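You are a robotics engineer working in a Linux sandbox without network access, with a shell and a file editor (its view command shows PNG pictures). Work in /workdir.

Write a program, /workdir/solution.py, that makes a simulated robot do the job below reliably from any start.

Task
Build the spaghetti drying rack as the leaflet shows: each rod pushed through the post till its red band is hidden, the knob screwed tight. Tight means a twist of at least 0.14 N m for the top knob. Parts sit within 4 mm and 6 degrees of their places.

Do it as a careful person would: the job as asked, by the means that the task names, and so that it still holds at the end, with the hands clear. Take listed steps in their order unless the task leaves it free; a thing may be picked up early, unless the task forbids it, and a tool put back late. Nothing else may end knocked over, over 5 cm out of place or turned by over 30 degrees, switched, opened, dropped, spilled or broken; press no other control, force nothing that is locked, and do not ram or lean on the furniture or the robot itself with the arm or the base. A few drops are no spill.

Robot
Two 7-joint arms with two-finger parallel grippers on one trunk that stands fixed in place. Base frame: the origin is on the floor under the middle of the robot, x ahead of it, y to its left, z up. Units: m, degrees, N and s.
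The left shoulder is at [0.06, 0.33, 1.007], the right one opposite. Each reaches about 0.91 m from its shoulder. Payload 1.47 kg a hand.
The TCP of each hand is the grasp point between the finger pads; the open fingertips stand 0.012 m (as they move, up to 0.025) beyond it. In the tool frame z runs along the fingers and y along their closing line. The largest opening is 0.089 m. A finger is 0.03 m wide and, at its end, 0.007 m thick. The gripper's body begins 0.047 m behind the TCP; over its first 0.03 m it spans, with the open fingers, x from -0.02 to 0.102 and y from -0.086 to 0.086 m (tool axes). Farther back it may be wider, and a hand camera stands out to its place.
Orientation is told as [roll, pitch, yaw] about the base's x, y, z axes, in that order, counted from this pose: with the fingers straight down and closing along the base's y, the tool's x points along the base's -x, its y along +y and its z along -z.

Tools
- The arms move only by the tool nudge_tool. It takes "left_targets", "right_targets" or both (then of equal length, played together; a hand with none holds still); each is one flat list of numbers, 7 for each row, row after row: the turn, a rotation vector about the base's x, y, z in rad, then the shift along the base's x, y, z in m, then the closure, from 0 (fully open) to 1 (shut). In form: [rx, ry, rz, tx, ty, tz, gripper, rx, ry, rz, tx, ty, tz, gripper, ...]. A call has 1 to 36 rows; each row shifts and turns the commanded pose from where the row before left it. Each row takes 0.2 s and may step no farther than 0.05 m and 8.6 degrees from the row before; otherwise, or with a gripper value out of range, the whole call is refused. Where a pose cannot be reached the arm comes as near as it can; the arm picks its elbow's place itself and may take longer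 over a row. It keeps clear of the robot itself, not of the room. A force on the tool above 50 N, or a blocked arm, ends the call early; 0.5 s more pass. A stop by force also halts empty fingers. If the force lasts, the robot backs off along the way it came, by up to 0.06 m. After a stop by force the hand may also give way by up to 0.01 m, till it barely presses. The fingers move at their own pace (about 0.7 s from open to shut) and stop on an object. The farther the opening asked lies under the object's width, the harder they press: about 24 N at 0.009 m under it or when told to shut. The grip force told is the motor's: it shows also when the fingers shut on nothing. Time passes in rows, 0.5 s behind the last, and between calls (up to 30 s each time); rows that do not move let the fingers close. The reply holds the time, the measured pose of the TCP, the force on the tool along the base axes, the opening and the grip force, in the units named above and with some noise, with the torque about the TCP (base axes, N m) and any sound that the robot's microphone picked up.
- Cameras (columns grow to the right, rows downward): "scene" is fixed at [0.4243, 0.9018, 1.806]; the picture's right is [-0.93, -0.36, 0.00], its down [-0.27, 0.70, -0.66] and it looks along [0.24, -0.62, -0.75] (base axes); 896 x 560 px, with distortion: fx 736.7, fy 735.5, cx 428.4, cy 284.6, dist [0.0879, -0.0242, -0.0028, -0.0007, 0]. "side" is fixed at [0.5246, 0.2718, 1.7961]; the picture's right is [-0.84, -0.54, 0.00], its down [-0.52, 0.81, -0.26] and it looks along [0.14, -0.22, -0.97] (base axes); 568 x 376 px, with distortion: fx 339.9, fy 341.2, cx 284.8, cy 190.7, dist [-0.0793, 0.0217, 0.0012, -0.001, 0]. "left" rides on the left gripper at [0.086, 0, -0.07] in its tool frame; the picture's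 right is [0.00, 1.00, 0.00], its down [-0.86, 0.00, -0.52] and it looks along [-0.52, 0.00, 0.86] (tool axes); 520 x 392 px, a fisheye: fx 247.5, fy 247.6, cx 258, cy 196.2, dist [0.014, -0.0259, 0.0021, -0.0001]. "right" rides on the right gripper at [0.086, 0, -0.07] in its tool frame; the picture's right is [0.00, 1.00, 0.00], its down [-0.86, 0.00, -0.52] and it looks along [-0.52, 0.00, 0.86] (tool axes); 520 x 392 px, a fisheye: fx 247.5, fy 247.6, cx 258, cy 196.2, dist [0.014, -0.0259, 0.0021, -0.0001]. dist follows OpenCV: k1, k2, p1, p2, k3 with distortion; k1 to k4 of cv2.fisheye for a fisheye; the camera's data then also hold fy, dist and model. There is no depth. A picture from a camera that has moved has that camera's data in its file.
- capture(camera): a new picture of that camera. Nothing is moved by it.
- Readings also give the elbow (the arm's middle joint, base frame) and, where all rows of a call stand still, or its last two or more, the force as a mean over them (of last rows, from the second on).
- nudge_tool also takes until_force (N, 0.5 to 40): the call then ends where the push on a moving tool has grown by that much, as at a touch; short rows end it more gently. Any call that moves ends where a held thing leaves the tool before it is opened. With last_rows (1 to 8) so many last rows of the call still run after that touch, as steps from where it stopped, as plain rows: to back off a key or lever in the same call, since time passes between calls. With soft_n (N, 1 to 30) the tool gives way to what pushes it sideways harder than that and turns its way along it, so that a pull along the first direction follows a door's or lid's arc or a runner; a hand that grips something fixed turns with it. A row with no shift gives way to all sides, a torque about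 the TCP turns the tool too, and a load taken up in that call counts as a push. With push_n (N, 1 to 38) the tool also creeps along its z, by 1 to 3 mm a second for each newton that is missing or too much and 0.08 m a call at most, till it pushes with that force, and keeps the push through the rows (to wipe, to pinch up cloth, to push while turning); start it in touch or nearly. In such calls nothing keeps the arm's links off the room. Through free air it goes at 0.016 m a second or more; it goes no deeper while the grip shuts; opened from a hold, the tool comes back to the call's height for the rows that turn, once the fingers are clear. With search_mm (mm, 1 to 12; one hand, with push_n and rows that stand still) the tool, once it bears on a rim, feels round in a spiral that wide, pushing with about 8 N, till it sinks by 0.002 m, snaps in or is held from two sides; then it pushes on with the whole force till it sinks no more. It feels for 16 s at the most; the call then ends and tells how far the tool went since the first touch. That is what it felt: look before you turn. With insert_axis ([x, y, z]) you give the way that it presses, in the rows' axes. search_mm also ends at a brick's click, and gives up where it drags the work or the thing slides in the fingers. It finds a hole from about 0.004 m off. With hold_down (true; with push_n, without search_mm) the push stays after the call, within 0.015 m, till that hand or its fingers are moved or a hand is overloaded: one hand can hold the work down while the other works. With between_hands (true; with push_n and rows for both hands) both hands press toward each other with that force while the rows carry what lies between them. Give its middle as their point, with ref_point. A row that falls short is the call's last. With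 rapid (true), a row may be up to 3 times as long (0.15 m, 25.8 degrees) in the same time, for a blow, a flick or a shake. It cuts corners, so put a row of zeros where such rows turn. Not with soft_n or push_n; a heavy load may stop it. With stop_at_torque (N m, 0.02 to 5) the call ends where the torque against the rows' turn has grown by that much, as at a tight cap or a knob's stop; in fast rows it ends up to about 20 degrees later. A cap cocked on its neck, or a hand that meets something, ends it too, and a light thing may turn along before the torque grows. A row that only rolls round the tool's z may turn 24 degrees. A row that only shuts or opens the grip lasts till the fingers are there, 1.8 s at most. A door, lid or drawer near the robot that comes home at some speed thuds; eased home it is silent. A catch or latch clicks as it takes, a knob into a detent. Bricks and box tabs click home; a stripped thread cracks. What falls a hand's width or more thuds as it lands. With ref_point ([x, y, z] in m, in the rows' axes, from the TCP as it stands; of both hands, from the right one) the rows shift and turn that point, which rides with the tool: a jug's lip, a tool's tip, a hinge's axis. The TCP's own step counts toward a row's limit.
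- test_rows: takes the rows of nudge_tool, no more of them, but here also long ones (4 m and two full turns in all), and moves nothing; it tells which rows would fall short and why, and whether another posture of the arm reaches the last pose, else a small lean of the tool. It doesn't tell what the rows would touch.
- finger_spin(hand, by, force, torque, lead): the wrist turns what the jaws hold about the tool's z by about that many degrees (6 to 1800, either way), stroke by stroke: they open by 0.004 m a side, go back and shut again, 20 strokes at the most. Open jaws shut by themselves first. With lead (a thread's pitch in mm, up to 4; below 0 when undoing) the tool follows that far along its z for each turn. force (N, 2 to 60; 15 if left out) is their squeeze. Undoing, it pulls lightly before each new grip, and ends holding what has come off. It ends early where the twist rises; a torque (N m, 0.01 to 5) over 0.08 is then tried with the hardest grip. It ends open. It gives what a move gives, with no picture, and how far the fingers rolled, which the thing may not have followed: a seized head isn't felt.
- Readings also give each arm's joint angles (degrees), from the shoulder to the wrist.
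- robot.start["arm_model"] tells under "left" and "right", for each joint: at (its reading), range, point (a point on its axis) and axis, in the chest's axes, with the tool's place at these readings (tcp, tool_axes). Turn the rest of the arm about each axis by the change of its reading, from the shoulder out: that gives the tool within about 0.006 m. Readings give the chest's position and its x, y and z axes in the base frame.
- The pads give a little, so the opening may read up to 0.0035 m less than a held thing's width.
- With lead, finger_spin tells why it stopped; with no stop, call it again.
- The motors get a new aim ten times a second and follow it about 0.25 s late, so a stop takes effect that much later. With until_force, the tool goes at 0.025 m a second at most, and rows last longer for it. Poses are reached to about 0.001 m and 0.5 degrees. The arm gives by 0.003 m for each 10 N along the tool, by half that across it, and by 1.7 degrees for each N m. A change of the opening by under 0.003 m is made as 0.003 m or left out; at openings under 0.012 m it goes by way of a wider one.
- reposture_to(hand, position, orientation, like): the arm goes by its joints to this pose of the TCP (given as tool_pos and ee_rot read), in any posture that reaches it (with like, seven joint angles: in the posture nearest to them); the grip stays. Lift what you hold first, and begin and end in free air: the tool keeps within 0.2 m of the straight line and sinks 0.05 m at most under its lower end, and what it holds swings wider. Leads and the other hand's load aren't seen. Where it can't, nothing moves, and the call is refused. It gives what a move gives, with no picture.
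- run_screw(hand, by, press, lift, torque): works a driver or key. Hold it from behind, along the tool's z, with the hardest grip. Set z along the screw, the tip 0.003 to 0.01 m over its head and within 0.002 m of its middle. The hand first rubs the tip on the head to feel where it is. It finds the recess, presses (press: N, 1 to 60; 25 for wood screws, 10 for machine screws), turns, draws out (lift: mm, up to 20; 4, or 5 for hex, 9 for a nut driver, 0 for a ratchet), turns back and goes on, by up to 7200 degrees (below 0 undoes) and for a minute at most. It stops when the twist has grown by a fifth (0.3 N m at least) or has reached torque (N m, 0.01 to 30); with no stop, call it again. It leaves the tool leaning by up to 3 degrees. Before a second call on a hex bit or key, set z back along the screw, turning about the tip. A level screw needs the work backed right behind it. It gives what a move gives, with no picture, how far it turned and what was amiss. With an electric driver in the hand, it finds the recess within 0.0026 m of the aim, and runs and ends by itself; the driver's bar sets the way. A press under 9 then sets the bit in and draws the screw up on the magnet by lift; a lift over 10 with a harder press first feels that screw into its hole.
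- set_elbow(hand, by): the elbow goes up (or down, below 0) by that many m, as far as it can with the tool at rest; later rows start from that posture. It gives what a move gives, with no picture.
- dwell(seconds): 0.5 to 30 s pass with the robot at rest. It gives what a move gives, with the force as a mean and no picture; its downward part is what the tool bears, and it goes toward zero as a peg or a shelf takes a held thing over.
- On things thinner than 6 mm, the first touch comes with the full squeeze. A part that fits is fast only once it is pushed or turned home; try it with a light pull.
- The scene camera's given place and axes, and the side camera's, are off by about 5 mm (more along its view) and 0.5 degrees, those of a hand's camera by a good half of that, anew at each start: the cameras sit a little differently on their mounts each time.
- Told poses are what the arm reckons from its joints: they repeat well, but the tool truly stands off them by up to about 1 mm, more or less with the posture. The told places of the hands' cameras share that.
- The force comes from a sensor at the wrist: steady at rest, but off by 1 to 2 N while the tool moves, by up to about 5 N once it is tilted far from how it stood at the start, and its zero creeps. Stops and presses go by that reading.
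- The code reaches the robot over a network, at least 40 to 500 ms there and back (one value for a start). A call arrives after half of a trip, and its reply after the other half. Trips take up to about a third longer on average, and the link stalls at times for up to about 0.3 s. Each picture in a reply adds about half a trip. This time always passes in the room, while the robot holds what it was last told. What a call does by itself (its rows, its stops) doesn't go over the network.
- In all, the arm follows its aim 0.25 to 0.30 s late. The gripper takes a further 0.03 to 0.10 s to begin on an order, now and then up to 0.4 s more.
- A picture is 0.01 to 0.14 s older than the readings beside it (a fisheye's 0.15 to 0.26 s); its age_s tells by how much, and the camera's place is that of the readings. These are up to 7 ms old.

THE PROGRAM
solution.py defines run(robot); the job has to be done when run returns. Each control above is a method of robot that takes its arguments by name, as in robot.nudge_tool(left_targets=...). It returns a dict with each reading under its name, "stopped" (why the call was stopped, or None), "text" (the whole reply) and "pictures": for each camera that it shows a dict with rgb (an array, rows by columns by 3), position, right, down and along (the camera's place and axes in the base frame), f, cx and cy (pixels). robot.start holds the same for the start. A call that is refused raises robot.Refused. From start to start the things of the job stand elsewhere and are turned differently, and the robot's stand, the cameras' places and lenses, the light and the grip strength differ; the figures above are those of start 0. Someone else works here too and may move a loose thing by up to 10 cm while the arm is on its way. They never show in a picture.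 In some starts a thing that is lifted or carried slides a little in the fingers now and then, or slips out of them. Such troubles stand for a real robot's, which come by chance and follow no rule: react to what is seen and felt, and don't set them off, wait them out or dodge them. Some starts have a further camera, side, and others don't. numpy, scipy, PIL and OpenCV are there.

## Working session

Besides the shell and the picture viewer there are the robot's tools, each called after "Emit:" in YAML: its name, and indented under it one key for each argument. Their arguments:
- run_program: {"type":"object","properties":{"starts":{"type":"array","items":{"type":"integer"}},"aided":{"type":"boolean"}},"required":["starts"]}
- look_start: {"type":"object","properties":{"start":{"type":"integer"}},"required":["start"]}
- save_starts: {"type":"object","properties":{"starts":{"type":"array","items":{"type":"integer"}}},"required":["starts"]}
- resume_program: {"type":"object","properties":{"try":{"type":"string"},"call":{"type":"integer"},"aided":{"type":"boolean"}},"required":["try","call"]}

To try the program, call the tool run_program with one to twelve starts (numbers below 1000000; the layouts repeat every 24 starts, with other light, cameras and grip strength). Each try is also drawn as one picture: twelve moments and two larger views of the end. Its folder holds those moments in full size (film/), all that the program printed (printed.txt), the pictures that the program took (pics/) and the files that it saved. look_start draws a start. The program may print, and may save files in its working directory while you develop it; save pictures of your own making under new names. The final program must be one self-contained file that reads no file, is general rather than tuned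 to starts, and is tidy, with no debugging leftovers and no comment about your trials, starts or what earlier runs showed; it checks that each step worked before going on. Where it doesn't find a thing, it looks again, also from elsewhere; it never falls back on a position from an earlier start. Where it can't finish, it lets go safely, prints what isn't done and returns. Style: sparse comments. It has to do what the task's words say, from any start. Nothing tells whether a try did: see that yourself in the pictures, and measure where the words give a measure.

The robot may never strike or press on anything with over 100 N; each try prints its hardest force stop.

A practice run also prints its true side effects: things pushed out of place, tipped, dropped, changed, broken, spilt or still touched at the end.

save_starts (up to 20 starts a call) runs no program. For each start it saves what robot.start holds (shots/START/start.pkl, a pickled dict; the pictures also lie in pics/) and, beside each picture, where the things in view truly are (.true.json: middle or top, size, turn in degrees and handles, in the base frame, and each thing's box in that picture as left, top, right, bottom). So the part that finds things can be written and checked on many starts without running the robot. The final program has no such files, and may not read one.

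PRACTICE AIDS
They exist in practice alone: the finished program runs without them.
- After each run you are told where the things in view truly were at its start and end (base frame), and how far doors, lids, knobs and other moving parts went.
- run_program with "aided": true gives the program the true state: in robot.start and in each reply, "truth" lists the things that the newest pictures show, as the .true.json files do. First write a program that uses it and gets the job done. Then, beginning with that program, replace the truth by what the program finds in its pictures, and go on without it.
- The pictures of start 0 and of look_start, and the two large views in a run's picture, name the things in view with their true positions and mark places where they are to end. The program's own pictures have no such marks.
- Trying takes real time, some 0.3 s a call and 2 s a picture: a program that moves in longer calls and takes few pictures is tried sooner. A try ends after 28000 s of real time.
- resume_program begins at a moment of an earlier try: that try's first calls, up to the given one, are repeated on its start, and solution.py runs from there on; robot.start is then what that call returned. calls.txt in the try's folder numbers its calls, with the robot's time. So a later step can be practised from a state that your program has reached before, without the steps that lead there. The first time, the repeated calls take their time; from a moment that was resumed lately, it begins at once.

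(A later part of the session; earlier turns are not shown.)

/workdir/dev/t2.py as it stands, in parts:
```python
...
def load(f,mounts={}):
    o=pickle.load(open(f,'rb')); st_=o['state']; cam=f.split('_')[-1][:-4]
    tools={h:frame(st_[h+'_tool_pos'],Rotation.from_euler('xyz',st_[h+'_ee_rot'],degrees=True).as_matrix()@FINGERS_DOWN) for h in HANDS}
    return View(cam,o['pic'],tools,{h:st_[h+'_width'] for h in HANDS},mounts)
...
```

```bash
cd /workdir; python3 -c "
import json,glob,pickle
for s in range(24):
    T={}
    for f in sorted(glob.glob(f'shots/{s}/pics/*.true.json')):
        j=json.load(open(f)); j=j if isinstance(j,list) else j.get('things',j)
        for t in j:
            if 'centre' in t: T.setdefault(t['name'],t)
    k=T.get('top knob'); 
    site=[l for d in glob.glob('runs/02[24]_start*') if int(d.split('start')[1])%24==s for l in open(d+'/log.txt') if l.startswith('  site')][:1]
    print(s,k and (k['centre'],k.get('tilt'),k.get('yaw')), 'post',T['rack post']['centre'][:2], site and site[0].strip()[:40])
S=pickle.load(open('shots/0/start.pkl','rb')); print(S['arm_model']['left']['range'])
"
```

```text
0 ([0.542, 0.214, 0.758], 180, 117.0) post [0.701, 0.421] site [0.554  0.138  0.7389] room 0.141
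1 ([0.551, 0.281, 0.766], 0, 70.0) post [0.701, 0.421] site [0.566  0.126  0.7404] room 0.14272
2 ([0.547, 0.326, 0.766], 0, -179.0) post [0.689, 0.425] site [0.56   0.132  0.7398] room 0.14149
3 ([0.524, 0.339, 0.766], 0, 123.0) post [0.69, 0.423] site [0.59   0.036  0.7388] room 0.14086
4 ([0.534, 0.354, 0.766], 0, -74.0) post [0.701, 0.421] []
5 ([0.564, 0.27, 0.766], 0, 159.0) post [0.701, 0.321] site [0.578  0.036  0.7388] room 0.141
6 ([0.547, 0.225, 0.766], 0, 170.0) post [0.695, 0.366] []
7 ([0.544, 0.208, 0.758], 180, 51.0) post [0.701, 0.421] site [0.572  0.006  0.7381] room 0.14027
8 ([0.607, 0.165, 0.758], 180, -42.0) post [0.751, 0.371] site [0.602  0.078  0.7388] room 0.141
9 ([0.531, 0.334, 0.766], 0, -174.0) post [0.701, 0.421] []
10 ([0.567, 0.27, 0.766], 0, -83.0) post [0.701, 0.321] site [0.572  0.036  0.7399] room 0.141
11 ([0.548, 0.335, 0.766], 0, 127.0) post [0.701, 0.421] []
12 ([0.536, 0.219, 0.766], 0, -78.0) post [0.692, 0.366] []
13 ([0.54, 0.41, 0.766], 0, -80.0) post [0.701, 0.521] site [0.572  0.228  0.7385] room 0.14504
14 ([0.523, 0.254, 0.766], 0, -136.0) post [0.688, 0.368] []
15 ([0.554, 0.322, 0.766], 0, 46.0) post [0.691, 0.463] site [0.566  0.168  0.7385] room 0.14272
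16 ([0.551, 0.287, 0.766], 0, 139.0) post [0.69, 0.423] []
17 ([0.522, 0.231, 0.758], 180, 113.0) post [0.694, 0.425] site [0.56   0.15   0.7394] room 0.14086
18 ([0.821, 0.224, 0.757], 92, 150.0) post [0.701, 0.421] site [0.56   0.132  0.7385] room 0.14386
19 ([0.605, 0.348, 0.766], 0, 157.0) post [0.75, 0.421] site [0.608  0.09   0.7385] room 0.14031
20 ([0.546, 0.208, 0.758], 180, 14.0) post [0.701, 0.421] site [0.578  0.132  0.7391] room 0.14390
21 ([0.556, 0.407, 0.766], 0, -20.0) post [0.698, 0.467] []
22 ([0.555, 0.357, 0.766], 0, 123.0) post [0.701, 0.421] site [0.554  0.132  0.7396] room 0.141
23 ([0.557, 0.325, 0.766], 0, 180.0) post [0.701, 0.421] []
[[-175.0, 175.0], [-116.0, 118.0], [-175.0, 175.0], [-3.0, 181.0], [-175.0, 175.0], [-95.0, 178.0], [-175.0, 175.0]]
```

```bash
cd /workdir; python3 - <<'E'
import glob,pickle,numpy as np
for d in sorted(glob.glob('runs/024_*')):
    out=[]; site=None
    for f in sorted(glob.glob(d+'/s[0-9]*.pkl'),key=lambda f:int(f.split('/s')[-1][:-4])):
        S=pickle.load(open(f,'rb'))
        if S['rack'][1]:
            if site is None: site=S['rack'][0][3][:2,3]
            n=len(S['rack'][1][1]); out.append((n,*np.round((S['rack'][0][3][:2,3]-site)*1e3).astype(int).tolist()))
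    o={t[0]:t[1:] for t in out}
    print(d[-7:],' '.join(f'{k}:{v[0]},{v[1]}' for k,v in o.items()))
E
cat dev/x2.py | head -50; tail -25 runs/026_start72/log.txt | cut -c1-170
```

```text
start72 0:0,0 1:2,7 2:1,9 3:2,9 4:2,7 5:3,7 6:6,26 7:6,25 8:2,26
start73 0:0,-3 1:-1,-2 2:-1,-5 3:-3,-5 4:-4,-9 5:-6,-12 6:-9,-14 7:-9,-12 8:-10,-12 9:-10,-12
start77 0:0,0 1:2,3 2:3,1 3:5,4 4:6,3 5:6,5 6:7,6 7:8,5 8:8,6 9:13,12
start79 0:0,0 1:3,7 2:4,7 3:6,14 4:8,16 5:9,17 6:11,21 7:12,22 8:14,24 9:17,54
start80 0:0,0 1:4,2 2:7,1 3:9,0 4:10,0 5:13,6 6:13,10 7:16,12 8:17,11 9:17,12
start82 0:0,0 1:0,1 2:3,-3 3:1,-3 4:1,0 5:2,1 6:2,2 7:3,3 8:2,1 9:2,1
start85 0:0,0 1:2,-1 2:1,1 3:1,3 4:4,4 5:5,6 6:5,4 7:6,5 8:6,5 9:6,6
start87 0:0,0 1:1,2 2:3,-2 3:2,-2 4:1,-2 5:1,-3 6:-2,-6 7:-1,-1
start89 0:0,0 1:-2,1 2:-1,1 3:-2,2 4:-1,3 5:-1,4 6:-1,4 7:-1,7 8:1,8 9:0,9
start90 
start91 0:0,0 1:-3,1 2:-3,0 3:-3,2 4:-1,2 5:0,5 6:0,8 7:-1,10 8:0,10 9:4,28
start92 

def _run(robot):
    J=restore(robot,'/workdir/runs/024_start72/s475.pkl')
    def tr():
        J.look(LEFT); p=tru(J,'rack post')[0]; b=tru(J,'lower foot')[0]; u=tru(J,'upper foot')[0]; return p['yaw'],np.r_[b['centre'],u['centre'][2],p['centre'][2]]
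    def sync():
        y,c=tr(); d=wrap(y-azimuth(J.post.pose[:3,0]),180)
        for b in J.built: b.pose=turn(EZ,d,J.base.at)@b.pose
        J.fit_rack([J.look(LEFT)],reach=6)
    for name,h,lift,rise,rate in (('slow',.008,0,0,1.2),('liftslow',.008,.003,0,1.2),('helix',.008,.002,.005,3),('helixslow',.008,.002,.005,1.5),('deep',-.012,0,0,3),('deephelix',-.012,.002,.005,2),('deep22',-.022,0,0,3)):
        for deg in (-50,50):
            J.hold_post(90-deg/2)
            if h<.008:
                J.grip(LEFT,.06); J.go(LEFT,J.over_post(90-deg/2,h),speed=.05); J.grip(LEFT)
            y0,c0=tr()
            if lift: J.move(LEFT,shift(z=lift)@J.aim[LEFT])
            top,start=J.post_top(),J.aim[LEFT]
            turns=[shift(z=rise*a/deg)@turn(EZ,a,top)@start for a in np.linspace(0,deg,int(abs(deg)/rate)+2)[1:]]
            J.play(LEFT,turns+turns[-1:]*2); st(J,LEFT,'end '); y1,c1=tr()
            if lift: J.feel(LEFT,(0,0,-lift-rise),4,step=.002)
            y2,c2=tr(); print('RESULT',name,deg,wrap(y1-y0),np.round((c1-c0)*1e3),np.round((c2-c0)*1e3))
            sync()
  v55 rack 0.97 [-4.6 -1.9 -0. ]mm [-0.   0.   2.2]deg err [-1, 0, 0]; 0.72 [-2.9 -0.2  0.7]mm [ 0.   0.5 -0.6]deg err [0, 0, -1]; tilt 0.5
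  v56 rack 0.97 [-0.1  0.5  0. ]mm [ 0.  0. -0.]deg err [0, 0, 0]; 0.72 [-1.4 -0.7 -1. ]mm [ 0.1 -0.6  0.5]deg err [1, 0, -1]; tilt 0.2
end  t661.1 [0.557, 0.1374, 1.0427] [-0.1, 0.0, -64.8] F[-0.4, -0.4, -0.4] T[-0.08, -0.01, -0.08] w0.0352 g23.8 
RESULT deep 50 48.0 [-1.  0.  0.  0.  0.] [-1.  0.  0.  0.  0.]
  v61 rack 0.97 [-0.6 -0.2 -0. ]mm [ 0.   0.  -3.6]deg err [1, 0, 0]; 0.84 [-0.5  0.2  0.5]mm [ 0.1 -0.2 -0.8]deg err [1, 1, -1]; tilt 0.4
  v62 rack 0.95 [0.  0.1 0. ]mm [0. 0. 0.]deg err [1, 0, 0]; 0.87 [ 0.1 -0.3  0. ]mm [-0.   0.1  0. ]deg err [1, 0, 0]; tilt 0.2
end  t681.2 [0.557, 0.138, 1.0488] [0.1, 0.3, -114.7] F[-0.1, -0.4, -3.2] T[0.08, -0.03, 0.06] w0.0352 g24.0 
  feel left 7 went 5.3 False F[-0.1 -0.4  1.1]
RESULT deephelix -50 -50.0 [2. 2. 0. 0. 5.] [2. 2. 0. 0. 0.]
  v67 rack 0.97 [-2.3 -2.1  0. ]mm [0.  0.  2.3]deg err [1, 1, 0]; 0.72 [-2.  -1.5 -0.1]mm [-0.3  0.4 -0.9]deg err [0, 0, -1]; tilt 0.3
  v68 rack 0.97 [0.3 0.1 0. ]mm [0. 0. 0.]deg err [0, 1, 0]; 0.76 [-0.4 -0.5 -0.2]mm [ 0.3 -0.3  0.1]deg err [0, 1, 0]; tilt 0.2
end  t702.6 [0.5589, 0.1401, 1.0488] [-0.1, 0.0, -65.0] F[-0.6, -0.1, -3.0] T[-0.1, 0.15, -0.05] w0.0352 g23.4 
  feel left 7 went 1.6 True F[ 0.  -0.2 -2.2]
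RESULT deephelix 50 50.0 [ 0. -2.  0.  0.  6.] [ 0. -2.  0.  0.  4.]
  v73 rack 0.96 [1.8 0.9 0. ]mm [-0.   0.  -3.8]deg err [0, 1, 0]; 0.80 [-0.  -0.7  3. ]mm [-0.5  0.1 -1. ]deg err [0, 0, -3]; tilt 0.4
  v74 rack 0.95 [-0.1 -0.3 -0. ]mm [-0.   0.  -0.1]deg err [0, 1, 0]; 0.86 [ 1.1  0.9 -2.5]mm [ 0.4 -0.  -0.1]deg err [0, 1, 0]; tilt 0.1
end  t722.4 [0.5581, 0.1396, 1.0334] [0.2, 0.3, -114.3] F[0.2, 0.1, -0.6] T[0.01, -0.13, 0.15] w0.0352 g23.1 
RESULT deep22 -50 -49.0 [0. 1. 0. 0. 0.] [0. 1. 0. 0. 0.]
  v79 rack 0.97 [-0.5 -0.5  0. ]mm [-0.   0.   2.8]deg err [1, 0, 0]; 0.71 [-0.1 -0.3 -0.5]mm [-0.1  0.  -0.5]deg err [0, 0, -1]; tilt 0.1
  v80 rack 0.97 [-0.   0.1  0. ]mm [-0.  0.  0.]deg err [1, 0, 0]; 0.77 [-0.2  0.  -0.1]mm [ 0.1 -0.1  0.1]deg err [1, 1, 0]; tilt 0.1
  v81 rack 0.97 [-0.  -0.1  0. ]mm [-0.  0.  0.]deg err [1, 0, 0]; 0.74 [ 0.  -0.1 -0.4]mm [-0.   0.  -0.5]deg err [1, 1, -1]; tilt 0.1
end  t743.8 [0.5592, 0.1398, 1.0321] [0.2, 0.3, -64.7] F[-0.2, 0.0, 0.3] T[-0.01, -0.01, -0.16] w0.0352 g23.6 
RESULT deep22 50 50.0 [1. 0. 0. 0. 0.] [1. 0. 0. 0. 0.]
  v86 rack 0.96 [-0.9  1.  -0. ]mm [ 0.  0. -5.]deg err [1, 1, 0]; 0.83 [-0.8  0.9  0.2]mm [-0.1 -0.  -0.5]deg err [1, 1, -2]; tilt 0.1
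real 535
```

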